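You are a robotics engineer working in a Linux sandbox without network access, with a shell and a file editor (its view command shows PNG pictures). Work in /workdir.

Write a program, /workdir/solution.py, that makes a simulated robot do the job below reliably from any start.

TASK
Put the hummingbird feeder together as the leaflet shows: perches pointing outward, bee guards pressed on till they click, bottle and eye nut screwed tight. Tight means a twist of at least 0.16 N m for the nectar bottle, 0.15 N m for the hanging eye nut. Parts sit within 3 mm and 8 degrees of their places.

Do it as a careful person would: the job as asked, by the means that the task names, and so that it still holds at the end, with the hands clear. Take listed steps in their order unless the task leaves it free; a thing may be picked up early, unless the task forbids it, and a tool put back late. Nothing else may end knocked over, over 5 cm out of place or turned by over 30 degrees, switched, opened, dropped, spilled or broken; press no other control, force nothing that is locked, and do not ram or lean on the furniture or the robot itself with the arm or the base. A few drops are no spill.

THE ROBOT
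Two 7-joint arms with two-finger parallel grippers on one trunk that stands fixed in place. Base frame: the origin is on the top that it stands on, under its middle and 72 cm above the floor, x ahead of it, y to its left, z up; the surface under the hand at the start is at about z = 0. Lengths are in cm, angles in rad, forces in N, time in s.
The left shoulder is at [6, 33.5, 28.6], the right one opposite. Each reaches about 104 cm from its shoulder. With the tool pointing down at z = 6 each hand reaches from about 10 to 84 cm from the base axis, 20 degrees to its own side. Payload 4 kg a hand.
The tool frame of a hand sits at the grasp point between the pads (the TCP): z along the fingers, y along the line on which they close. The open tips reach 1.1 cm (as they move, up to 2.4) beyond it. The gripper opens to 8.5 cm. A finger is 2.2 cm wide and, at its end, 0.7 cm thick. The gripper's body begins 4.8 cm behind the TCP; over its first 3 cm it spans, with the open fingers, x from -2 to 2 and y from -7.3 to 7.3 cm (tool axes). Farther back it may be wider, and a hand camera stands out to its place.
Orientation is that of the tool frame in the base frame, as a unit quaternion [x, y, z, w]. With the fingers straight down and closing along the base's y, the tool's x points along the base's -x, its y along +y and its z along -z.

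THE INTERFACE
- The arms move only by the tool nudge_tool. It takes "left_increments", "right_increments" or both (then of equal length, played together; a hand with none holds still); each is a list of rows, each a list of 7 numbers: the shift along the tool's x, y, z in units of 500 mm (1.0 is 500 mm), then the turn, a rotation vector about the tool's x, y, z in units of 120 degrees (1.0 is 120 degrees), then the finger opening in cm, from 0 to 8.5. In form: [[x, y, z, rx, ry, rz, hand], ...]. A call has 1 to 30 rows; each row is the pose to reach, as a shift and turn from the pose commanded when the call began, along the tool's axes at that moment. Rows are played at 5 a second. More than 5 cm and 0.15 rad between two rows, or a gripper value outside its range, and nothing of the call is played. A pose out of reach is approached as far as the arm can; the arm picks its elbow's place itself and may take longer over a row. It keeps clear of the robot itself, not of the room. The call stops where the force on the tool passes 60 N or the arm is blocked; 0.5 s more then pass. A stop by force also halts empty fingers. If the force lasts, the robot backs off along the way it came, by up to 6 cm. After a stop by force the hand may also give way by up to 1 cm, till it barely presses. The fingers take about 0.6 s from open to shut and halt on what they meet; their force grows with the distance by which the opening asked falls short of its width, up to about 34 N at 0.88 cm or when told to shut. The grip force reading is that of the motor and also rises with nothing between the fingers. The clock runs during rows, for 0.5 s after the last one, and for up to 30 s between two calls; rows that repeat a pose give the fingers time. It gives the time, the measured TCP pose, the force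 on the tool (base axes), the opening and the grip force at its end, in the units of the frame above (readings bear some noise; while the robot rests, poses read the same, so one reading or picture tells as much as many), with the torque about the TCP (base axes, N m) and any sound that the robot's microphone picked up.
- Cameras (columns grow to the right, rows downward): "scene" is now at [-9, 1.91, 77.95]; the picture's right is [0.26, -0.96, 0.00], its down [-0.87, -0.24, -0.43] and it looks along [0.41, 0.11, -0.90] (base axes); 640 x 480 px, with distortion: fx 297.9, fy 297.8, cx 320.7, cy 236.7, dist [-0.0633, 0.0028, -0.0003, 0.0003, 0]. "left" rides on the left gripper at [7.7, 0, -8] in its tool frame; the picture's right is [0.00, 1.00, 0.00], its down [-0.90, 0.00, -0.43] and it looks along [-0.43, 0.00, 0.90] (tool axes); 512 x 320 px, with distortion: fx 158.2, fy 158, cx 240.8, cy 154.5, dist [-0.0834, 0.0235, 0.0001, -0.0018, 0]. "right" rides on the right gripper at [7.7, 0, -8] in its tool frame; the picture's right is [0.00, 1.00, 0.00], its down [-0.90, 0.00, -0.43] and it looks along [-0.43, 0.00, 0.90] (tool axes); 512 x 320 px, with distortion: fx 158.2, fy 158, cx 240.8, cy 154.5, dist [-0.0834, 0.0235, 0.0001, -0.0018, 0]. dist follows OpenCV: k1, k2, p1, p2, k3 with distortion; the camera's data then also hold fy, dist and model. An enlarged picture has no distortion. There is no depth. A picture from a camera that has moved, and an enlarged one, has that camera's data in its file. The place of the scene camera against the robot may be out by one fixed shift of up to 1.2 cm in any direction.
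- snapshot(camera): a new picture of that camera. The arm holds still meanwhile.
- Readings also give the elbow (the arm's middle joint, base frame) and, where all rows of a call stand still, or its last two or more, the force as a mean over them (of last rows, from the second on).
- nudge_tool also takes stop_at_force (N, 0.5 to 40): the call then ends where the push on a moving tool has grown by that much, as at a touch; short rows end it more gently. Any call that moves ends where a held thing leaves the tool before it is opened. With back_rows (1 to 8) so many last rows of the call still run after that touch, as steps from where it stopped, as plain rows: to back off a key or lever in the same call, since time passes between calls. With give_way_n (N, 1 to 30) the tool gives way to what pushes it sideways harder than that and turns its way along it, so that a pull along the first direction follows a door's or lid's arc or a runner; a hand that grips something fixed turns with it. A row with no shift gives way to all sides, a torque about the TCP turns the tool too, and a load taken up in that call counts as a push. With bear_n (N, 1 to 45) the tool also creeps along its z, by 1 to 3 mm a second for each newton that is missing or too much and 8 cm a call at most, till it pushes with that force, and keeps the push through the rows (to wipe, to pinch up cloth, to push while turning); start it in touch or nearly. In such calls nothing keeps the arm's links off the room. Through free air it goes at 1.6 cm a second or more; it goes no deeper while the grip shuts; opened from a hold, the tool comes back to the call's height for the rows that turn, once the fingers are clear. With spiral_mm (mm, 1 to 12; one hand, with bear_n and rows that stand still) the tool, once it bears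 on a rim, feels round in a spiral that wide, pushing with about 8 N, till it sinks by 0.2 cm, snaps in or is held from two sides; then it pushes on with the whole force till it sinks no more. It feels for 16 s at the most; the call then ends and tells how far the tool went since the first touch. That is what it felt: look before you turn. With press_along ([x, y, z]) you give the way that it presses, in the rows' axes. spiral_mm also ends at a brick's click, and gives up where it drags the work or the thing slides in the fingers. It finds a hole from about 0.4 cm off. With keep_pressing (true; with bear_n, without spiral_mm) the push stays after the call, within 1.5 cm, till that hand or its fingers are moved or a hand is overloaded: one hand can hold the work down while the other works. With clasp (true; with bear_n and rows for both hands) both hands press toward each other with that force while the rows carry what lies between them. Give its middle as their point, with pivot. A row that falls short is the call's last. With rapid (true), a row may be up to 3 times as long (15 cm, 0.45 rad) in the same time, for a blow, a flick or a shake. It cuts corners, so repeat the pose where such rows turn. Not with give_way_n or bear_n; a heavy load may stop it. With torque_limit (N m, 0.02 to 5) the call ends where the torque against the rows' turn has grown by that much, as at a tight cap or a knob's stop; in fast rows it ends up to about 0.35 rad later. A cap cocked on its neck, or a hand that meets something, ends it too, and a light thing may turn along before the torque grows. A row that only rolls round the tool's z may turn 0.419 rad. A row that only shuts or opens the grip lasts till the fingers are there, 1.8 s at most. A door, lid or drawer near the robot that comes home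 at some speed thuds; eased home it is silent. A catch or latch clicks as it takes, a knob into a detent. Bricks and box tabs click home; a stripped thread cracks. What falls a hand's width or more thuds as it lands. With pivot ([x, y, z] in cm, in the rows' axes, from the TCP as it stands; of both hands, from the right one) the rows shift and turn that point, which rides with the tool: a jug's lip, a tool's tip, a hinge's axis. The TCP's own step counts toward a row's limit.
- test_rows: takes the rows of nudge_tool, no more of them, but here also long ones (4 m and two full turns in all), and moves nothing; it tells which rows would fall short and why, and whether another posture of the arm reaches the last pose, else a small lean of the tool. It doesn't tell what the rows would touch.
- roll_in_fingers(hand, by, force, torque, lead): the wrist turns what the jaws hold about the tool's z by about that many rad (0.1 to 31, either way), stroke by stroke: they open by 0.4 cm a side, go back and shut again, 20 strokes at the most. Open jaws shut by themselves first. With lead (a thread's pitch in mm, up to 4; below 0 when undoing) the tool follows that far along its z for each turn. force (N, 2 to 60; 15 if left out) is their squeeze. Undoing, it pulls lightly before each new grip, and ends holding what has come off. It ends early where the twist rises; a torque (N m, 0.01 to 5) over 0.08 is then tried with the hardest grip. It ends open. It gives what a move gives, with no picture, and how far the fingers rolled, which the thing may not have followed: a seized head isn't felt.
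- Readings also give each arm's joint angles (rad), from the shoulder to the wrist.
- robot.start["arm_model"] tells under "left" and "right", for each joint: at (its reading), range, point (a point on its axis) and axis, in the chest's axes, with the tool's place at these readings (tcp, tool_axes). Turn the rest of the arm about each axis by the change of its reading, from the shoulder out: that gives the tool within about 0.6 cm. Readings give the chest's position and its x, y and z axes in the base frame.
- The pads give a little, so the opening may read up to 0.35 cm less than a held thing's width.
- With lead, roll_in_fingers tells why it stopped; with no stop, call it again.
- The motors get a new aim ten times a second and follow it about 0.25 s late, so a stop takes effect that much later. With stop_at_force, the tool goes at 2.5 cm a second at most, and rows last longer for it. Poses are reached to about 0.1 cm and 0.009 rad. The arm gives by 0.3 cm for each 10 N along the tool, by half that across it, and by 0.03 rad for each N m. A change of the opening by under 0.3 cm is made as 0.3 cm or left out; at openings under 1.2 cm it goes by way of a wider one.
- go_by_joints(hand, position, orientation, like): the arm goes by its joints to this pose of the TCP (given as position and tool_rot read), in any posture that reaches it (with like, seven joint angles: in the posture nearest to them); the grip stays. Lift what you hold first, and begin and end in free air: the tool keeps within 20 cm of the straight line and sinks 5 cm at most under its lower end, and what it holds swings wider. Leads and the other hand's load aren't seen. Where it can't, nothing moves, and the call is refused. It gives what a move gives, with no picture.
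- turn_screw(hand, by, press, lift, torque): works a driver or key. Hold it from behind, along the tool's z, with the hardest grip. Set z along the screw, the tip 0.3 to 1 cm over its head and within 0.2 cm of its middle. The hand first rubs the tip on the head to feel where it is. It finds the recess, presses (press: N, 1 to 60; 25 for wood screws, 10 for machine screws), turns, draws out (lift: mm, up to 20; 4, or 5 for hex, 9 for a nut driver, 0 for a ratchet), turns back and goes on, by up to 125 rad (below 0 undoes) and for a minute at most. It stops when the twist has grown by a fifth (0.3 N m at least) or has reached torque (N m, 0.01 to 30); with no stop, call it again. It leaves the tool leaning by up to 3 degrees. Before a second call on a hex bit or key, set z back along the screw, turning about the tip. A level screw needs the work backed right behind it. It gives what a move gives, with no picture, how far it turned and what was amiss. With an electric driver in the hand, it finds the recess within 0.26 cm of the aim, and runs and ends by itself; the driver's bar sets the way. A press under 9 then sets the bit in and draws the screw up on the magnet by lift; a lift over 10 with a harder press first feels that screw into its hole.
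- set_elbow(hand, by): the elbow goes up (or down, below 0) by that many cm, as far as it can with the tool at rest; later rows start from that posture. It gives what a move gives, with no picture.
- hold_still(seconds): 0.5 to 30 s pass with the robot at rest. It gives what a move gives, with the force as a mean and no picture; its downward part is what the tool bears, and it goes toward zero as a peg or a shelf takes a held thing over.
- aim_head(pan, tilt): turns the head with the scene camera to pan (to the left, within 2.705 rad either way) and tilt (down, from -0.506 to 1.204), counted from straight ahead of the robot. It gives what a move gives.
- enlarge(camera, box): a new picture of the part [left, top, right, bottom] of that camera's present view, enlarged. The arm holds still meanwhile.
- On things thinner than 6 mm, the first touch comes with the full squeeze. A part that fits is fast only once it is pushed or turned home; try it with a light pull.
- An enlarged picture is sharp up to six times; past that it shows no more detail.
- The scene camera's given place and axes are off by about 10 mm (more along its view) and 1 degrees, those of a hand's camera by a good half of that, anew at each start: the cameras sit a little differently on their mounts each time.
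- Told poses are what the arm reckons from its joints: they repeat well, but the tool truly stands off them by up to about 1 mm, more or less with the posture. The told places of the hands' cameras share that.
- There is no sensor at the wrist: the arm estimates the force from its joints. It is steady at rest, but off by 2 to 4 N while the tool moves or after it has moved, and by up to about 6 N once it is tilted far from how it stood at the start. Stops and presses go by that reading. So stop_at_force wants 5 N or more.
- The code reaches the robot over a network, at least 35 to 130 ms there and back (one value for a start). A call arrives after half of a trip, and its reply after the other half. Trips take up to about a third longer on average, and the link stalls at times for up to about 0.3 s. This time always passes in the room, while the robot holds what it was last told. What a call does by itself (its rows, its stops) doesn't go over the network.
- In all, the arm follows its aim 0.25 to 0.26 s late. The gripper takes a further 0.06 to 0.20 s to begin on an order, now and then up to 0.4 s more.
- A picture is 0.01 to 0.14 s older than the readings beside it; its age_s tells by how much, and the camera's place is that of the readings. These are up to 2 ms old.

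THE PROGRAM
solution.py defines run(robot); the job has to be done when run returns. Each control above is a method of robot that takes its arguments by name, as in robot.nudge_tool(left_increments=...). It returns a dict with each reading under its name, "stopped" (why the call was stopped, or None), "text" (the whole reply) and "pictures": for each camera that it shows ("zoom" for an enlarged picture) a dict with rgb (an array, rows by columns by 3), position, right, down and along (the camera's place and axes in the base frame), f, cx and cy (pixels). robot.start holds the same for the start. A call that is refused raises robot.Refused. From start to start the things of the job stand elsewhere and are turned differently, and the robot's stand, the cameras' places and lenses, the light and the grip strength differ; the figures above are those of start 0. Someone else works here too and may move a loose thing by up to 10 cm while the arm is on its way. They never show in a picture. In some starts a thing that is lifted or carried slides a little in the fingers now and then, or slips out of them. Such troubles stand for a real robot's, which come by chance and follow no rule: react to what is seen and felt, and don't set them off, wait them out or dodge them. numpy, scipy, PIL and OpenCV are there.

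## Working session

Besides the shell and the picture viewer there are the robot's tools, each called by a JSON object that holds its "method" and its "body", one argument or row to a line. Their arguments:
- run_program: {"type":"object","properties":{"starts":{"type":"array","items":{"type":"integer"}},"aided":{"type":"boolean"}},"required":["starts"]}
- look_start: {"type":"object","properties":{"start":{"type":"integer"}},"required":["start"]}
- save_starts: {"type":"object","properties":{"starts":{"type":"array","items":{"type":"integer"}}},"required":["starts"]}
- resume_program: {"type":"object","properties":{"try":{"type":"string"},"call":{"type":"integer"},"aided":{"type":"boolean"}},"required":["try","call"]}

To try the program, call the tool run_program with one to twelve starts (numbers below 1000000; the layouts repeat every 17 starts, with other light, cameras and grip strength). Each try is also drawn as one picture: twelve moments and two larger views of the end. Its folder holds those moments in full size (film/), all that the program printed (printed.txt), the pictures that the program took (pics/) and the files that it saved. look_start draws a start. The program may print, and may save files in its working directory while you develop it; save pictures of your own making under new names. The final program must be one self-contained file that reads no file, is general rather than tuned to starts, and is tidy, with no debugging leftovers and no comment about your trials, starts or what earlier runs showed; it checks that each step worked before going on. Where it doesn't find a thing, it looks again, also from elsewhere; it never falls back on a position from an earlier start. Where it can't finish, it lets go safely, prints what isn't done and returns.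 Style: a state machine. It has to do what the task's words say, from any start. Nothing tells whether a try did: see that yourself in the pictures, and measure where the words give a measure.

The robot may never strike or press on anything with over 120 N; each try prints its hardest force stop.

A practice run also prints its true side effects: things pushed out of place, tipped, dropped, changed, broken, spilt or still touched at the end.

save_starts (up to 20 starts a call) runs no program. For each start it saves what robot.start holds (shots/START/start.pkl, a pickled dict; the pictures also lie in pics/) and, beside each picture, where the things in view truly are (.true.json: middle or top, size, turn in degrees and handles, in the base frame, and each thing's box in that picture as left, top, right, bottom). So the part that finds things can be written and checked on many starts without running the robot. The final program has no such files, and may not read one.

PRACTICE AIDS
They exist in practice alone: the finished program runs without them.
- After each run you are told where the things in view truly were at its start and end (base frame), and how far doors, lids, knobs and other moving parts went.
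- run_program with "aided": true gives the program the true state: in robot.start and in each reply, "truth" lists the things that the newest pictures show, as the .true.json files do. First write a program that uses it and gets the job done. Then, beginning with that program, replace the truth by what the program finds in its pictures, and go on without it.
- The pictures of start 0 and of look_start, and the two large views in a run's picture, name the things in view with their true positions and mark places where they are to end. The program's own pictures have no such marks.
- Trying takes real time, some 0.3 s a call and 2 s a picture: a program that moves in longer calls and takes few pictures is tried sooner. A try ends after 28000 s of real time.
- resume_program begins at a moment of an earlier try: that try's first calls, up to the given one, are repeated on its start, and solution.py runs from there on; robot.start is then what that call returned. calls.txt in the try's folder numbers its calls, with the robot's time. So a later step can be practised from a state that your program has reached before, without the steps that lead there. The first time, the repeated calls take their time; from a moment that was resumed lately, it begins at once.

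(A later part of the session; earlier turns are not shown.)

```bash
cd /workdir && wc -l src/*.py && cat src/j_job.py
```

```text
   124 src/a_frames.py
   109 src/b_solids.py
   198 src/c_parts.py
   187 src/d_kin.py
   405 src/e_vision.py
   371 src/f_finding.py
   204 src/g_robot.py
   215 src/h_world.py
   455 src/i_plan.py
   709 src/j_job.py
  2977 total


# ---------------------------------------------------------------- the job

BEARING, TIGHT = 22.0, 0.25


class Thread:
    """How a part is screwed on: its thread's pitch and length, and where and how wide the fingers take it."""

    def __init__(self, pitch, length, tips, width, opening):
        self.lead, self.travel = pitch / (2 * PI), 2 * PI * length / pitch
        self.width, self.opening = width, opening
        self.grasp = shift(0, 0, tips + tip_reach(width)) @ pointing(PI / 2)


class Step:
    """A step of the leaflet: the parts' seats in the basin's frame, and how the parts go in.

    entry: how far above its seat a part meets the feeder.
    lean: how far the tool may lean there, in degrees.
    rest: how far above its seat it stands before it is pressed or screwed home.
    aside: how far beside the seat it is held at first, so as not to hide that from the camera.
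    """

    def __init__(self, kind, circle, height, entry, lean, rest=0.0, thread=None, aside=0.0):
        self.kind, self.entry, self.lean = kind, entry, lean * DEG
        self.rest, self.thread, self.aside = rest, thread, aside
        self.seats = [turn(Z * k * FIFTH) @ shift(circle, 0, height) for k in range(kind.count)]


STEPS = (Step(COVER, 0, 2.0, 2.1, 52),
         Step(FLOWER, TUBE_CIRCLE, 2.4, 1.7, 42, aside=1.1),
         Step(GUARD, TUBE_CIRCLE, 3.35, 0.85, 52, 0.2),
         Step(PERCH, SOCKET_CIRCLE, 1.8, 1.2, 40),
         Step(BOTTLE, 0, 2.0, 1.39, 62, 0.9, Thread(0.3, 0.9, 10.9, 5.55, 7.6)),
         Step(MOAT, 0, 15.2, 3.15, 45, aside=2.5),
         Step(NUT, 0, 17.3, 1.15, 12, 0.92, Thread(0.15, 0.92, 1.7, 0.47, 3.8)))
SEATS = [(step, k) for step in STEPS for k in range(step.kind.count)]


class Job:
    """The state machine. Each state is a method that returns the next one, or None at the end."""

    def __init__(self, robot):
        self.body = Body(robot)
        self.world = World(self.body.trunk)
        self.pilot = Pilot(self.body, self.world)
        self.todo, self.doubted = list(SEATS), set()
        self.part = self.plan = self.overview = None
        self.errand = self.fast = self.ready = self.inspected = False
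        self.count, self.troubles = collections.Counter(), 0
        self.looks = collections.defaultdict(list)
        self.turned, self.twist, self.idle = 0.0, 0.0, []

    def run(self, state):
        while state:
            try:
                state = state()
            except (Trouble, ValueError, IndexError, cv2.error) as trouble:
                print("Trouble:", trouble)
                self.troubles += 1
                state = self.recover if self.troubles < 30 else self.give_up if self.troubles < 33 else None

    def tried(self, what):
        """Counts a try, and tells how many there were since the last part went home."""
        self.count[what] += 1
        return self.count[what]

    @property
    def step(self):
        return self.todo[0][0]

    def seats(self):
        """The empty seats of the present step, in the base frame; they head the list."""
        return [self.world.basin.pose @ step.seats[k] for step, k in self.todo if step is self.step]

    def entry_of(self, pose):
        """The entry of the list that stands for the seat nearest to a pose."""
        return self.todo[norm((self.seats() - pose)[:, :3, 3]).argmin()]

    def seat_goal(self):
        """The empty seats as a goal; those that may not be empty after all come last."""
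        seats, twins = self.seats(), self.step.kind.twins
        costs = [2.0 * (entry in self.doubted) for entry in self.todo[:len(seats)] for _ in twins]
        return Goal([seat @ twin for seat in seats for twin in twins], self.step, costs)

    def seat_near(self, pose):
        return self.step.kind.twin_near(min(self.seats(), key=lambda seat: gap(seat, pose)[0]), pose)

    def arms_for(self, *points):
        """The arms, the one that works more easily at the points first."""
        def strain(arm):
            distances = np.array([norm((point - arm.chain.shoulder)[:2]) for point in points])
            return np.sum(np.maximum(np.abs(distances - 49) - 19, 0)) + 0.05 * distances.sum() + 3 * arm.parked

        return sorted(self.body.arms, key=strain)

    def face(self, point, arms, earlier=(), besides=()):
        """Takes the first of the arms that can do so to a view of a point, and returns it."""
        for arm in arms:
            if self.pilot.face(arm, point, earlier, besides):
                return arm
        raise Trouble(f"no camera gets a view of {point.round()}")

    def looks_at(self, point):
        """The camera poses from which a place was looked at before."""
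        return self.looks[tuple(np.rint(point[:2] / 8))]

    def sight_feeder(self, arm):
        """Makes sure of the feeder's pose, looking from elsewhere if need be; tells whether the arm stayed put."""
        basin, others, earlier = self.world.basin, [arm.load] if arm.load else [], []
        if self.world.track_feeder(arm.photograph(basin.middle, 11), others):
            return True
        while not self.world.find_feeder(arm.photograph(basin.middle, 30), others):
            earlier.append(arm.pose @ arm.mount)
            if len(earlier) > 4:
                raise Trouble("the feeder is not to be found")
            self.face(basin.middle + 12 * Z, [arm], earlier, self.world.feeder)
        return not earlier

    # ------------------------------------------------------------ getting to know the table

    def survey(self):
        """Finds the table, the leaflet, the basin and other large things with the scene camera."""
        for arm in self.body.arms:
            self.pilot.park(arm)
        view = self.overview = self.body.overview(0.3 * np.sin(2 * self.troubles))
        table = find_table(view)
        leaflet = table and find_leaflet(view, table)
        if not leaflet:
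            raise Trouble("the table or the leaflet is not in view")
        spots = grid(table.middle, 76, 0.7)
        basin = find_basin(view, spots[on_table(table, spots, 6)], [leaflet])
        if not basin or basin.score < 0.3:
            raise Trouble("the basin is not in view")
        self.world.feeder, self.world.things = [basin], []
        self.world.set_table(table, leaflet, [arm.chain.shoulder for arm in self.body.arms])
        self.world.observe(view, LARGE)
        for thing in self.world.all_but():
            thing.doubt = 3.0
        self.pilot.choose_homes()
        return self.calibrate

    def calibrate(self):
        """Learns how each hand's camera truly sits, from views of the basin."""
        basin, marks = self.world.basin, {thing: thing.middle for thing in self.world.all_but()}
        for arm in self.arms_for(basin.middle)[::-1]:
            views, poses, arm.eye = [], [], Eye()
            for _ in range(4):
                self.face(basin.middle, [arm], [view.pose for view in views], [basin])
                self.body.rest()
                views.append(arm.photograph(basin.middle, 12.5))
                poses.append(sight_basin(views[-1], basin))
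                basin.pose = shift(*poses[-1][:2, 3], 0) @ turn(Z * heading(poses[-1]))
            if not calibrate_eye(arm.eye, views, poses, basin):
                raise Trouble("the views of the basin do not agree")
            arm.grip(0)
            self.body.rest()
            refine_eye(arm.eye, views, basin, arm.photograph(arm.pose[:3, 3], 4), arm.pose)
            arm.grip(OPEN)
        basin.doubt = 0.1
        for thing in [thing for thing in self.world.things if thing.kind in (COVER, RACK, STAND, MOAT)]:
            if thing.doubt > 1:
                arm = self.face(thing.middle, self.arms_for(thing.middle), besides=[thing])
                self.world.observe(arm.photograph(thing.middle, max(thing.solid.radius + 3, 11)), LARGE)
        pairs = [(self.overview.project(mark), thing.middle) for thing, mark in marks.items()
                 if thing.doubt < 1 and thing in self.world.all_but()]
        aim_eye(self.overview, *map(np.array, zip(*pairs)))
        return self.take_stock

    def take_stock(self):
        """Finds the loose parts in the scene camera's view, now that the hands have shown how it sits."""
        view, self.overview = self.overview, None
        table = find_table(view)
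        leaflet = find_leaflet(view, table) or self.world.of(LEAFLET)[0]
        self.world.set_table(table, leaflet, [arm.chain.shoulder for arm in self.body.arms])
        self.pilot.choose_homes()
        leaflet.doubt, self.ready = 1.0, True
        self.world.things = [thing for thing in self.world.things if thing.doubt < 2 or thing.kind in FURNITURE]
        self.world.chart()
        self.world.observe(view)
        return self.choose

    # ------------------------------------------------------------ one part after the other

    def choose(self):
        """Picks the next part to work on, or looks for one."""
        if not self.todo:
            return self.finish if self.inspected else self.inspect
        if self.tried("choice") > 70 or self.body.reading["time"] > 4500:
            return self.give_up
        if self.count["choice"] % 4 == 2 and any(step is self.step for step, _ in self.doubted):
            return self.recheck
        known = self.world.of(self.step.kind)
        if not known or self.count["choice"] % 3 and all(part.failures > 1 for part in known):
            return self.resurvey if self.tried("search") % 14 == 5 else self.search
        self.part = min(known, key=lambda part: 15 * part.failures + 0.2 * norm(part.middle - self.world.basin.middle)
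                        + 4 * self.arms_for(part.middle, self.world.basin.middle)[0].parked - 10 * (part is self.part))
        self.errand = False
        return self.look

    def resurvey(self):
        """Has another look over the whole table."""
        for arm in self.body.arms:
            self.pilot.park(arm)
        self.world.observe(self.body.overview(0.4 * np.sin(2 * self.tried("survey") - 2)))
        return self.choose

    def search(self):
        """Looks for a missing part, by turns at patches of its colour and where the cameras have looked least."""
        world, colour, turns = self.world, self.step.kind.colour, self.count["search"]
        hints = [(len(self.looks_at(spot)), -k) for k, (kind, spot) in enumerate(world.hints) if kind.colour == colour]
        if hints and (turns % 2 or turns < 4 and not min(hints)[0]):
            spot, radius = world.hints.pop(-min(hints)[1])[1], 9
        else:
            spot, radius = world.least_seen(), 17
        self.look_about(spot, radius, self.arms_for(spot), self.looks_at(spot))
        return self.choose

    def look_about(self, point, radius, arms, earlier, besides=()):
        """Brings what is known about a place up to date; returns the arm that looked."""
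        arm = self.face(point, arms, earlier, besides)
        self.body.rest()
        if norm((point - self.world.basin.middle)[:2]) < 13:
            self.world.find_feeder(arm.photograph(self.world.basin.middle, 14))
        view = arm.photograph(point, radius)
        self.looks_at(point).append(view.pose)
        self.world.observe(view)
        return arm

    def look(self):
        """Has a close look at the part and its neighbours, from two sides if its pose is in doubt."""
        part, world, size = self.part, self.world, self.part.solid.radius
        part.doubt, earlier = max(part.doubt, 0.4), self.looks_at(part.middle)
        arm = self.look_about(part.middle, max(10, size + 4), self.arms_for(part.middle, world.basin.middle),
                              earlier if part.failures or len(earlier) > 1 else (), [part])
        if part not in world.things:
            return self.choose
        if size < 4:
            first, others = arm.photograph(part.middle, size + 2), neighbours(world.all_but(part), part.middle, 12)
            found = recognise(first, part.kind, part.middle, 0.5, others, [part.pose], 5)
            if found.score > 0.8 * GOOD and (part.kind is PERCH or found.score < 0.65 or not lies_flat(found)):
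                self.face(found.middle, [arm], [first.pose], [part])
                self.body.rest()
                second = arm.photograph(found.middle, size + 3)
                found = best_of_both(first, second, found, others)
            if found.score < GOOD:
                part.failures += 1
                if part.failures > 2 or world.shows(first, part):
                    world.things.remove(part)
                    world.hints.append((part.kind, part.middle))
                return self.choose
            part.pose = part.kind.lowered(found.pose, max(found.cloud[:, 2].min(), -0.03))
            part.score, part.doubt = found.score, 0.15
        home = not self.errand and gap(self.seat_near(part.pose), part.pose)[0] < self.step.rest + 0.4
        return self.recheck if home and self.tried("home") < 3 else self.make_plan

    def make_plan(self):
        """Plans to take the part to its seat; failing that, to clear the way or to lay it down more handily."""
        part, pilot, goal = self.part, self.pilot, self.seat_goal()
        arms = self.arms_for(part.middle, self.world.basin.middle)[::-1 if part.failures % 3 == 2 else 1]

        def seat(skip=()):
            plans = (pilot.transfer(arm, part, goal, skip) for arm in arms)
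            return None if self.errand else next(filter(None, plans), None)

        stuck = part.failures >= (2 if self.world.is_aboard(part) else 5)
        if stuck and self.can_sweep(part) and self.tried("stuck") % 2:
            return self.sweep
        blockers = self.world.riders(part) or ([] if self.errand else self.squatters(part))
        for attempt in (seat, functools.partial(pilot.set_aside, arms, part)):
            if not blockers:
                self.plan = attempt()
                if self.plan:
                    return self.pick
                bold = attempt(self.world.loose)
                blockers = pilot.in_the_way(bold, part) if bold else []
        if not blockers or min(thing.failures for thing in blockers) > 1:
            self.plan = pilot.set_aside(arms, part, rough=True)
            if self.plan:
                return self.pick
        part.failures += 1
        if not blockers or self.tried("errand") > 15:
            return self.sweep if part.failures > 1 and self.can_sweep(part) else self.choose
        self.part = min(blockers, key=lambda thing: thing.failures)
        self.errand = self.part.kind is not self.step.kind
        return self.look

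    def can_sweep(self, part):
        """Whether a part lies loose, rather than in a socket or on a peg."""
        seats = np.array([self.world.basin.pose @ step.seats[k] for step, k in SEATS if step.kind is part.kind])
< truncated lines 305-422 >
...   or np.greater(gap(part.kind.twin_near(arm.hold, before), before), (0.7, 0.17)).any()):
            raise Trouble(f"the {part.kind.name} has moved in the fingers")
        if part.kind is not COVER:
            motion, score, _ = world.refit_feeder(view.focused(mouth, 2.8), [part], 0.4, SLIDING)
            if score > 0.4:
                seat = motion @ seat
        return seat @ inverse(arm.hold)

    def insert(self):
        """Puts the part on its seat and lets go, aiming anew if it does not get there."""
        part, plan, arm, step = self.part, self.plan, self.plan.arm, self.step
        seat, clicks = self.seat_near(plan.end), self.body.clicks
        self.turned, self.idle = 0.0, []
        for spiral in (3, 4, 5):
            tool = seat @ inverse(arm.hold)
            arm.line(shift(Z * (step.entry + 2.5) - step.aside * unit(tool[:3, 0] * (1, 1, 0))) @ tool)
            if self.start_thread(seat) if part.kind is NUT else self.lower(seat, spiral):
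                arm.release(plan.place.opening)
                clicked = part.kind is GUARD and self.body.clicks > clicks
                self.fast = not step.rest
                spin = heading(inverse(seat) @ part.pose) if step.thread else 0.0
                part.pose, part.doubt = seat @ shift(Z * step.rest) @ turn(Z * spin), 0.1
                self.world.feeder.append(part)
                return self.tick if clicked else self.verify
            arm.line(shift(Z * (step.entry + 1)) @ arm.pose, 0.7)
            arm.check_load()
            before, stayed, seat = seat, self.sight_feeder(arm), self.seat_near(seat)
            if not stayed or gap(before, seat)[0] > 0.7:
                return self.replan
        self.count["replan"] += 3
        self.doubted.add(self.entry_of(seat))
        raise Trouble(f"the {part.kind.name} does not go onto its seat")

    def lower(self, seat, spiral):
        """Lowers the held part, feeling for the opening if it catches; tells whether it went in."""
        arm, step, clicks = self.plan.arm, self.step, self.body.clicks
        tool = self.aim(seat)
        if step.thread:
            tool = self.gauge(tool)
        caught = tool[2, 3] + min(step.rest + 0.4, (step.rest + step.entry) / 2)
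        arm.line(shift(Z * (step.entry + 0.6)) @ tool, 1.0)
        arm.check_load()
        arm.line(shift(Z * (step.rest - 0.4)) @ tool, 0.15, stop_at_force=7)
        arm.check_load()
        if arm.pose[2, 3] > caught:
            arm.bear(9, spiral_mm=spiral)
            arm.ease()
        return arm.pose[2, 3] < caught or self.body.clicks > clicks

    def gauge(self, tool):
        """Touches the rim of the basin's neck with the bottle; returns the tool's pose, corrected in height."""
        arm, entry = self.plan.arm, self.step.entry
        beside = shift(0.75 * unit(tool[:3, 1] * (1, 1, 0))) @ tool
        arm.line(shift(Z * (entry + 0.7)) @ beside, 1.0)
        arm.line(shift(Z * (entry - 0.8)) @ beside, 0.15, stop_at_force=7)
        tool = shift(Z * (arm.pose[2, 3] - tool[2, 3] - entry)) @ tool
        arm.line(shift(Z * 0.5) @ arm.pose, 1.0)
        return tool

    def start_thread(self, seat):
        """Sets the held nut on its stud and turns it; tells whether the thread drew it down."""
        arm, step = self.plan.arm, self.step
        back, ahead = self.pilot.leeway(arm, arm.q, seat[:3, 3], arm.width, ())
        run_up = min(max(4.5 - ahead, 0), back - 0.6)
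        arm.glide(arm.orbit(seat[:3, 3], -run_up))
        tool = self.aim(seat @ turn(Z * run_up))
        arm.line(shift(Z * (step.entry + 0.5)) @ tool, 1.0)
        arm.line(shift(Z * (step.rest - 0.5)) @ tool, 0.15, stop_at_force=7)
        arm.check_load()
        arm.bear(9)
        start, axis = arm.pose, (arm.pose @ arm.hold)[:3, 3]
        for _ in range(2):
            arm.bear(9, arm.orbit(axis, min(ahead + run_up, 4.5) / 2))
        self.turned = arm.rolled_since(start)
        caught = start[2, 3] - arm.pose[2, 3] > 0.4 * step.thread.lead * self.turned
        arm.ease()
        if not caught:
            arm.glide(arm.orbit(axis, -self.turned - 0.6))
            arm.line(shift(Z * 1.2) @ arm.pose, 0.3)
            arm.glide(arm.orbit(axis, run_up + 0.6))
        return caught

    def verify(self):
        """Checks in a picture that the part is on its seat, and goes on to fasten it if it needs that."""
        part = self.part
        if self.unconfirmed([part], 3):
            part.doubt = 0.45
            return self.reject
        askew = gap(self.seat_near(part.pose), part.pose)[1] > 6.5 * DEG
        if part.kind is FLOWER and askew and self.tried("askew") < 3:
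            return self.reject
        return self.tick if self.fast else self.screw if self.step.thread else self.press

    def tick(self):
        """Strikes the part's seat off the list."""
        part, entry = self.part, self.entry_of(self.part.pose)
        part.pose = frame(part.pose[:3, :3], self.seat_near(part.pose)[:3, 3])
        self.todo.remove(entry)
        self.doubted.discard(entry)
        self.count.clear()
        self.part = None
        return self.choose

    def unconfirmed(self, parts, views):
        """Those of the feeder's parts that no picture shows on their seats, from here or from other sides."""
        arm, earlier = min(self.body.arms, key=lambda arm: arm.parked), []
        while parts and len(earlier) < views:
            if earlier or arm.parked:
                arm = self.face(parts[0].middle, [arm, arm.other], earlier, parts[:1])
            self.body.rest()
            self.sight_feeder(arm)
            earlier.append(arm.pose @ arm.mount)
            parts = [part for part in parts if not self.is_seated(arm, part)]
        return parts

    def is_seated(self, arm, part):
        """Whether a picture shows a part of the feeder where it should be; notes how a flower is turned there."""
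        view = arm.photograph(part.middle, part.solid.radius + 1.5)
        trial, others = Thing(part.kind, part.pose), self.world.all_but(part)
        view = view.around(part.middle, part.solid.radius + 1, 60 / part.solid.radius + 10)
        slide(view, trial, 0.3, others)
        if part.kind is FLOWER:
            best_spin(view, trial, others, 0.1)
        fit([trial.expect(SNUG)], [view], reaches_for(view, trial, 0.2), others)
        found = part.kind.twin_near(trial.pose, part.pose)
        coloured = part.kind is not GUARD or filled(view, trial, others) > 0.35
        seated = (trial.score > 0.4 and trial.seen > 0.25 and coloured
                  and gap(found, part.pose)[0] < 0.4 and angle(found[:3, 2], Z) < 9 * DEG)
        if seated and part.kind is FLOWER:
            part.pose = part.pose @ turn(Z * heading(inverse(part.pose) @ found))
        return seated

    def reject(self):
        """Counts a part that is not properly on its seat among the loose ones again."""
        part = self.part
        self.doubted.add(self.entry_of(part.pose))
        self.world.feeder.remove(part)
        self.world.things.append(part)
        self.world.hints.append((part.kind, part.middle))
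        part.failures += 1
        return self.look if part.doubt > 0.3 else self.make_plan

    def recheck(self):
        """Looks whether a seat that counts as empty has its part after all, or something else on it."""
        world, step, middle = self.world, self.step, self.world.basin.middle
        arm = self.face(middle, self.arms_for(middle), self.looks_at(middle), world.feeder)
        self.looks_at(middle).append(arm.pose @ arm.mount)
        self.body.rest()
        self.sight_feeder(arm)
        for seat in self.seats():
            part = Thing(step.kind, seat @ shift(Z * step.rest))
            if self.is_seated(arm, part):
                world.things = [thing for thing in world.things if not clashes(thing, [part])]
                world.feeder.append(part)
                self.part, self.fast = part, not step.rest
                return self.verify
        world.observe(arm.photograph(world.basin.middle, 11))
        return self.choose

    def press(self):
        """Pushes a bee guard home with the shut finger tips; if it does not click, once more and harder."""
        part, clicks, again = self.part, self.body.clicks, self.tried("press") > 1
        top = shift(part.pose[:3, 3] + Z * (part.solid.high[2] + tip_reach(0)))
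        tools = [top @ pointing(k * PI / 4) for k in range(8)]
        arm, tool = self.pilot.stand_over(self.arms_for(part.middle), tools, 0, [part], 4)
        self.body.rest()
        before = part.middle
        self.world.track_feeder(arm.photograph(self.world.basin.middle, 11))
        tool = shift(part.middle - before) @ tool
        arm.line(shift(Z * 0.6) @ tool, 1.0)
        arm.bear(38 if again else 28, [arm.pose] * 12)
        arm.line(shift(Z * BACK) @ tool)
        arm.grip(3)
        self.fast = again
        return self.tick if self.body.clicks > clicks else self.verify

    def screw(self):
        """Turns the part by half turns until it is tight."""
        part, thread, before = self.part, self.step.thread, self.part.pose
        tools = [part.pose @ twin @ thread.grasp for twin in part.kind.twins]
        arm, tool = self.pilot.stand_over(self.arms_for(part.middle), tools, thread.opening, [part], 8, PI + 0.3)
        self.body.rest()
        if self.tried("stand") % 3 and not (self.sight_feeder(arm) and gap(before, part.pose)[0] < 1.5):
            return self.screw
        blocked = arm.line(part.pose @ inverse(before) @ tool, 0.5, stop_at_force=9)["stopped"]
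        back, ahead = self.pilot.leeway(arm, arm.q, part.pose[:3, 3], thread.opening, [part])
        span = (ahead - back + PI) / 2
        for _ in range(0 if blocked else int(max(thread.travel - self.turned, 0) / PI) + 5):
            arm.opening = thread.opening
            if span < 0.5:
                arm.glide([arm.pose] + [shift(Z * 1.5) @ pose for pose in (arm.pose, *arm.roll(-PI, 0.25))])
                span += PI
            else:
                arm.grip(thread.opening)
            arm.line(shift(Z * (part.pose @ thread.grasp - arm.pose)[2, 3]) @ arm.pose, 0.8)
            arm.grip(0)
            if abs(arm.width - thread.width) > 0.4:
                break
            span -= self.stroke(arm, span)
            if self.fast:
                break
        arm.grip(thread.opening)
        arm.line(shift(Z * 8) @ arm.pose)
        if not self.fast:
            self.turned = min(self.turned, thread.travel / 2)
            raise Trouble(f"the {part.kind.name} could not be screwed tight")
        print(f"The {part.kind.name} is tight: it holds {self.twist:.2f} N m.")
        self.body.rest()
        self.sight_feeder(arm)
        return self.tick

    def stroke(self, arm, span):
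        """Turns the gripped part clockwise by up to `span`, bearing down to hold the feeder; returns the angle."""
        part, thread = self.part, self.step.thread
        arm.bear(BEARING)
        start, done, tight = arm.pose, 0.0, False
        self.idle.append(arm.twist)
        for _ in range(10):
            free = thread.travel - 1.4 - self.turned - done
            poses = arm.roll(min(span - done, free), 0.25) if free > 0.3 else arm.roll(min(span - done, 0.5), 0.1)
            if arm.bear(BEARING, poses, torque_limit=0.3)["stopped"] or arm.twist > np.mean(self.idle) + TIGHT:
                self.twist = self.measure_twist(arm)
                tight = self.twist > TIGHT
            done = arm.rolled_since(start)
            if tight or span - done < 0.3:
                break
        jammed = tight and self.turned + done < thread.travel - PI and self.tried("jam") < 3
        if jammed:
            arm.bear(BEARING, arm.roll(-done, 0.2))
            done = 0.0
        arm.ease()
        self.turned, self.fast = self.turned + done, tight and not jammed
        height = self.seats()[0][2, 3] + thread.lead * max(thread.travel - self.turned, 0)
        part.pose = shift(Z * (height - part.pose[2, 3])) @ part.pose @ turn(-Z * done)
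        return done

    def measure_twist(self, arm):
        """The twist that the gripped part holds against a little further turning."""
        twists = []
        arm.bear(BEARING)
        for by in (0.1, 0.04, 0.04):
            arm.bear(BEARING, arm.roll(by, 0.05))
            twists.append(arm.twist)
        return np.mean(twists) - np.mean(self.idle)

    def inspect(self):
        """Looks the finished feeder over, and puts back on the list what is no longer on its seat."""
        world, self.inspected = self.world, True
        missing = self.unconfirmed([part for part in world.feeder if part.kind in (GUARD, PERCH)], 6)
        self.todo = [(step, k) for step, k in SEATS for part in missing
                     if part.kind is step.kind and gap(world.basin.pose @ step.seats[k], part.pose)[0] < 1]
        self.doubted = set(self.todo)
        world.feeder = [part for part in world.feeder if part not in missing]
        return self.choose

    def recover(self):
        """After trouble: gets the arms clear, and goes on from how things stand."""
        for arm in self.body.arms:
            if arm.lost_load:
                lost, arm.load = arm.load, None
                spot = carry(arm.pose @ arm.hold, lost.solid.middle) * (1, 1, 0) + Z
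                self.world.hints.append((lost.kind, spot))
                self.world.visits[norm(self.world.cells - spot) < 22] = 0
                arm.grip(arm.held_width + 1)
                arm.line(shift(Z * 4) @ arm.pose, stop_at_force=10)
                self.look_about(spot, 14, [arm, arm.other], ())
                return self.choose
            if not arm.load and not arm.opening:
                arm.grip(arm.width + 2)
            if self.pilot.room(arm, arm.q[None], arm.width, arm.cargo, other=arm.other.q)[0] < 0:
                arm.line(shift(Z * 4) @ arm.pose, 0.7, stop_at_force=10)
        if not self.ready:
            return self.survey
        if any(arm.load for arm in self.body.arms):
            return self.replan
        if self.part in self.world.feeder:
            return self.tick if self.fast and self.step.thread else self.verify
        if self.part:
            self.part.failures += 1
        return self.choose

    def finish(self):
        for arm in self.body.arms:
            self.pilot.park(arm)

    def give_up(self):
        """Lets go safely, gets the hands out of the way and tells what is not done."""
        for arm in self.body.arms:
            with contextlib.suppress(Trouble):
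                if arm.load:
                    drop = carry(arm.pose @ arm.hold, arm.load.solid.points)[:, 2].min()
                    arm.line(shift(-Z * drop) @ arm.pose, 0.5, stop_at_force=7)
                    arm.release(min(arm.width + 1.5, OPEN))
                self.pilot.park(arm)
        print("Not done:", ", ".join(step.kind.name for step, _ in self.todo))


def run(robot):
    job = Job(robot)
    job.run(job.survey)
```

View /workdir/runs/019_start20013/film.png

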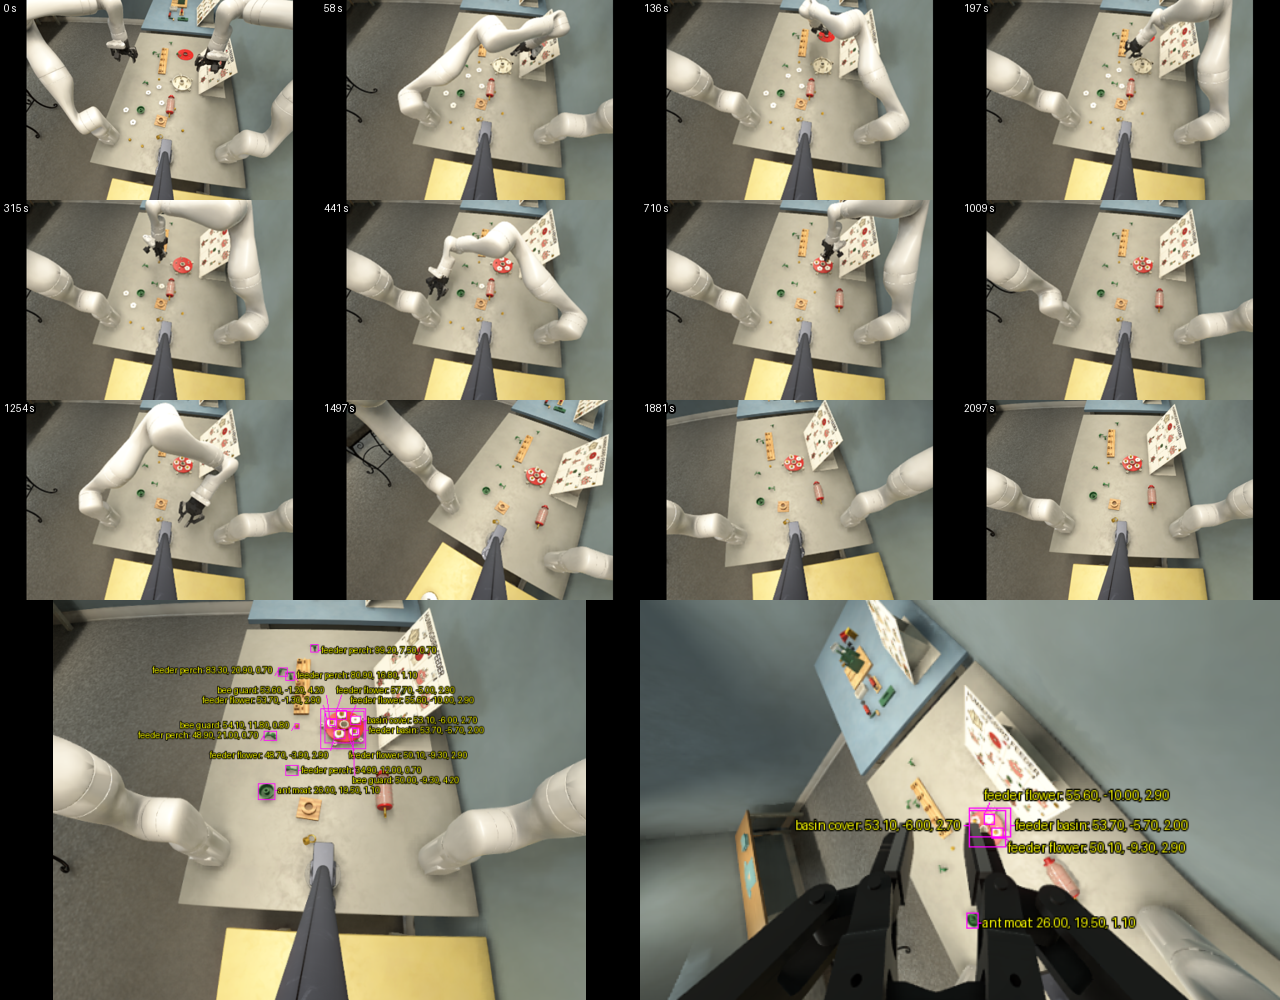

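View /workdir/runs/019_start101/film.png

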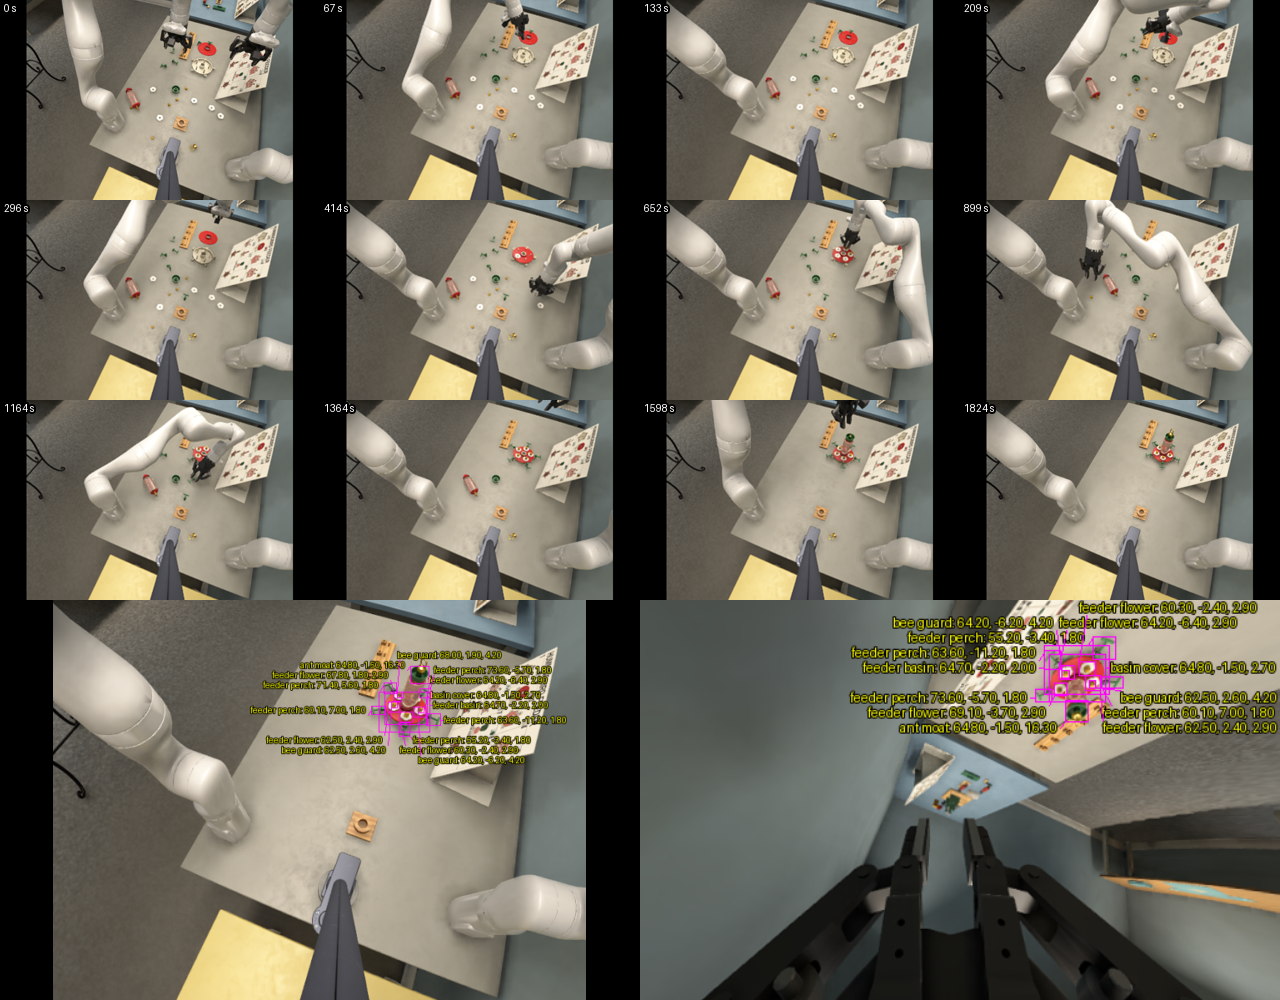

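```bash
cd /workdir && sed -n 298,425p src/j_job.py
```

```text
        part, strokes = self.part, list(itertools.islice(self.pilot.sweeps(self.part), 6))
        if not strokes:
            part.failures += 1
            return self.choose
        tools = [tool for tool, _ in strokes]
        arm, tool = self.pilot.stand_over(self.arms_for(part.middle), tools, 0, [part], 4)
        way = next(way for start, way in strokes if start is tool)
        arm.line(shift(Z * 1.5) @ tool)
        if not arm.line(tool, 0.2, stop_at_force=7)["stopped"]:
            arm.line(shift(way * SWEEP) @ tool, 0.3, stop_at_force=9)
        arm.line(shift(Z * BACK - 0.3 * way) @ arm.pose)
        arm.grip(OPEN)
        spot = part.middle * (1, 1, 0) + way * SWEEP + Z
        self.world.things.remove(part)
        self.world.hints += [(part.kind, part.middle), (part.kind, spot)]
        self.look_about(spot, 14, [arm, arm.other], ())
        return self.choose

    def squatters(self, part):
        """The loose things that lie on the empty seats, unless the part is one of them."""
        seats = [Thing(self.step.kind, seat) for seat in self.seats()]
        found = [thing for thing in self.world.loose
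                 if thing.failures < 3 and any(seat.distance(thing.cloud[::5], 0.3).min() < 0.15 for seat in seats)]
        return [] if part in found else found

    def pick(self):
        """Goes to the part, makes sure that it is still there, grips it and lifts it."""
        part, plan, arm = self.part, self.plan, self.plan.arm
        arm.grip(plan.pick.opening)
        self.pilot.go(arm, plan.pick.backed)
        self.body.rest()
        planned = part.pose
        there = self.world.track(arm.photograph(part.middle, part.solid.radius + 1), part)
        if not there or np.greater(gap(planned, part.kind.twin_near(part.pose, planned)), (0.45, 0.2)).any():
            part.failures += 1
            return self.choose if self.tried("pick") > 20 else self.make_plan if there else self.look
        part.pose = part.kind.twin_near(part.pose, planned)
        tool = part.pose @ plan.grasp
        tips = moved_balls(tool, finger_balls(plan.width))
        tool = shift(Z * max(0.0, part.cloud[:, 2].min() + 0.1 - (tips[:, 2] - tips[:, 3]).min())) @ tool
        arm.line(tool @ shift(0, 0, -2.5))
        if arm.line(tool, 0.3, stop_at_force=9)["stopped"] or gap(arm.pose, tool)[0] > 0.3:
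            arm.line(tool @ shift(0, 0, -BACK))
            raise Trouble(f"the fingers did not get to the {part.kind.name}")
        arm.grip(0)
        share = 0.6 if self.world.is_aboard(part) else 0.0 if plan.rough else 1.0 if plan.goal.step else 0.6
        if not max(0.15, min(share * plan.width, plan.width - 0.55)) < arm.width < plan.width + 0.4:
            arm.grip(plan.pick.opening)
            arm.line(tool @ shift(0, 0, -BACK))
            raise Trouble(f"the grip on the {part.kind.name} is not as planned")
        self.world.things.remove(part)
        arm.take(part, inverse(arm.pose) @ part.pose)
        self.count["replan"] = 0
        self.looks_at(part.middle).clear()
        arm.line(shift(Z * LIFT) @ arm.pose)
        return self.carry

    def carry(self):
        """Takes the part to where it hovers near its goal, and checks the grip on it and the goal."""
        part, plan, arm = self.part, self.plan, self.plan.arm
        arm.check_load()
        self.pilot.go(arm, plan.place.raised)
        self.body.rest()
        arm.check_load()
        view = arm.photograph(carry(arm.pose @ arm.hold, part.solid.middle), part.solid.radius + 1)
        seen = arm.measure_load(view, self.world.all_but())
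        if not plan.goal.step:
            return self.set_down
        if not seen or part.score < SURE and part.kind not in SEE_THROUGH and self.tried("unsure") < 2:
            self.count["replan"] += 3
            return self.replan
        stayed = self.sight_feeder(arm)
        change = gap(self.seat_near(plan.end) @ inverse(arm.hold), plan.place.tool)
        return self.insert if stayed and np.less(change, (0.7, 0.17)).all() else self.replan

    def replan(self):
        """Plans anew where to take the held part: to a seat if that is still the aim, else to a clear spot."""
        part, plan, arm = self.part, self.plan, self.plan.arm
        part.pose, grasp = plan.pick.tool @ arm.hold, inverse(arm.hold)
        seats = [self.seat_goal()] if self.tried("replan") < 4 and plan.goal.step else []
        for goal in itertools.chain(seats, self.pilot.resting_places(arm, part)):
            place = self.pilot.placing(arm, part.kind, grasp, plan.width, goal, (), arm.q)
            if place and self.pilot.route(arm, arm.q, place.raised, arm.width, arm.cargo):
                self.plan = Plan(arm, grasp, plan.width, goal, plan.pick, place)
                return self.carry
        raise Trouble(f"there is no place for the {part.kind.name}")

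    def set_down(self):
        """Lowers the part onto the table and lets go."""
        part, plan, arm = self.part, self.plan, self.plan.arm
        tool = part.kind.lowered(plan.end) @ inverse(arm.hold)
        if (gap(tool, plan.place.tool)[1] > 0.2
                or self.world.clearance(moved_balls(tool, hand_balls(arm.width)), self.body.trunk) < -0.05):
            tool = plan.place.tool
        hand = moved_balls(tool, hand_balls(arm.width))
        height = min(carry(tool @ arm.hold, part.solid.points)[:, 2].min(), (hand[:, 2] - hand[:, 3]).min())
        if not arm.line(shift(Z * (1.5 - height)) @ tool, 0.5, stop_at_force=12)["stopped"]:
            arm.line(shift(Z * (-0.02 - height)) @ tool, 0.2, stop_at_force=7)
        arm.release(plan.place.opening)
        part.pose, part.doubt, part.failures = part.kind.at_rest(part.pose)[0], 1.0, 0
        self.world.things.append(part)
        return self.choose

    def aim(self, seat):
        """Measures the held part and the opening below it in one picture; returns the tool's pose for the seat."""
        part, arm, world = self.part, self.plan.arm, self.world
        self.body.rest()
        mouth = seat[:3, 3] + Z * (self.step.entry - 0.5)
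        aside = (arm.pose @ arm.hold - seat)[:3, 3] * (1, 1, 0)
        view = arm.photograph(mouth + Z * 1.5 + aside / 2, min(part.solid.radius + 2.5, 8))
        before = arm.hold
        if (not arm.measure_load(view, world.all_but())
                or np.greater(gap(part.kind.twin_near(arm.hold, before), before), (0.7, 0.17)).any()):
            raise Trouble(f"the {part.kind.name} has moved in the fingers")
        if part.kind is not COVER:
            motion, score, _ = world.refit_feeder(view.focused(mouth, 2.8), [part], 0.4, SLIDING)
            if score > 0.4:
                seat = motion @ seat
        return seat @ inverse(arm.hold)

    def insert(self):
        """Puts the part on its seat and lets go, aiming anew if it does not get there."""
        part, plan, arm, step = self.part, self.plan, self.plan.arm, self.step
        seat, clicks = self.seat_near(plan.end), self.body.clicks
        self.turned, self.idle = 0.0, []
        for spiral in (3, 4, 5):
            tool = seat @ inverse(arm.hold)
            arm.line(shift(Z * (step.entry + 2.5) - step.aside * unit(tool[:3, 0] * (1, 1, 0))) @ tool)
```

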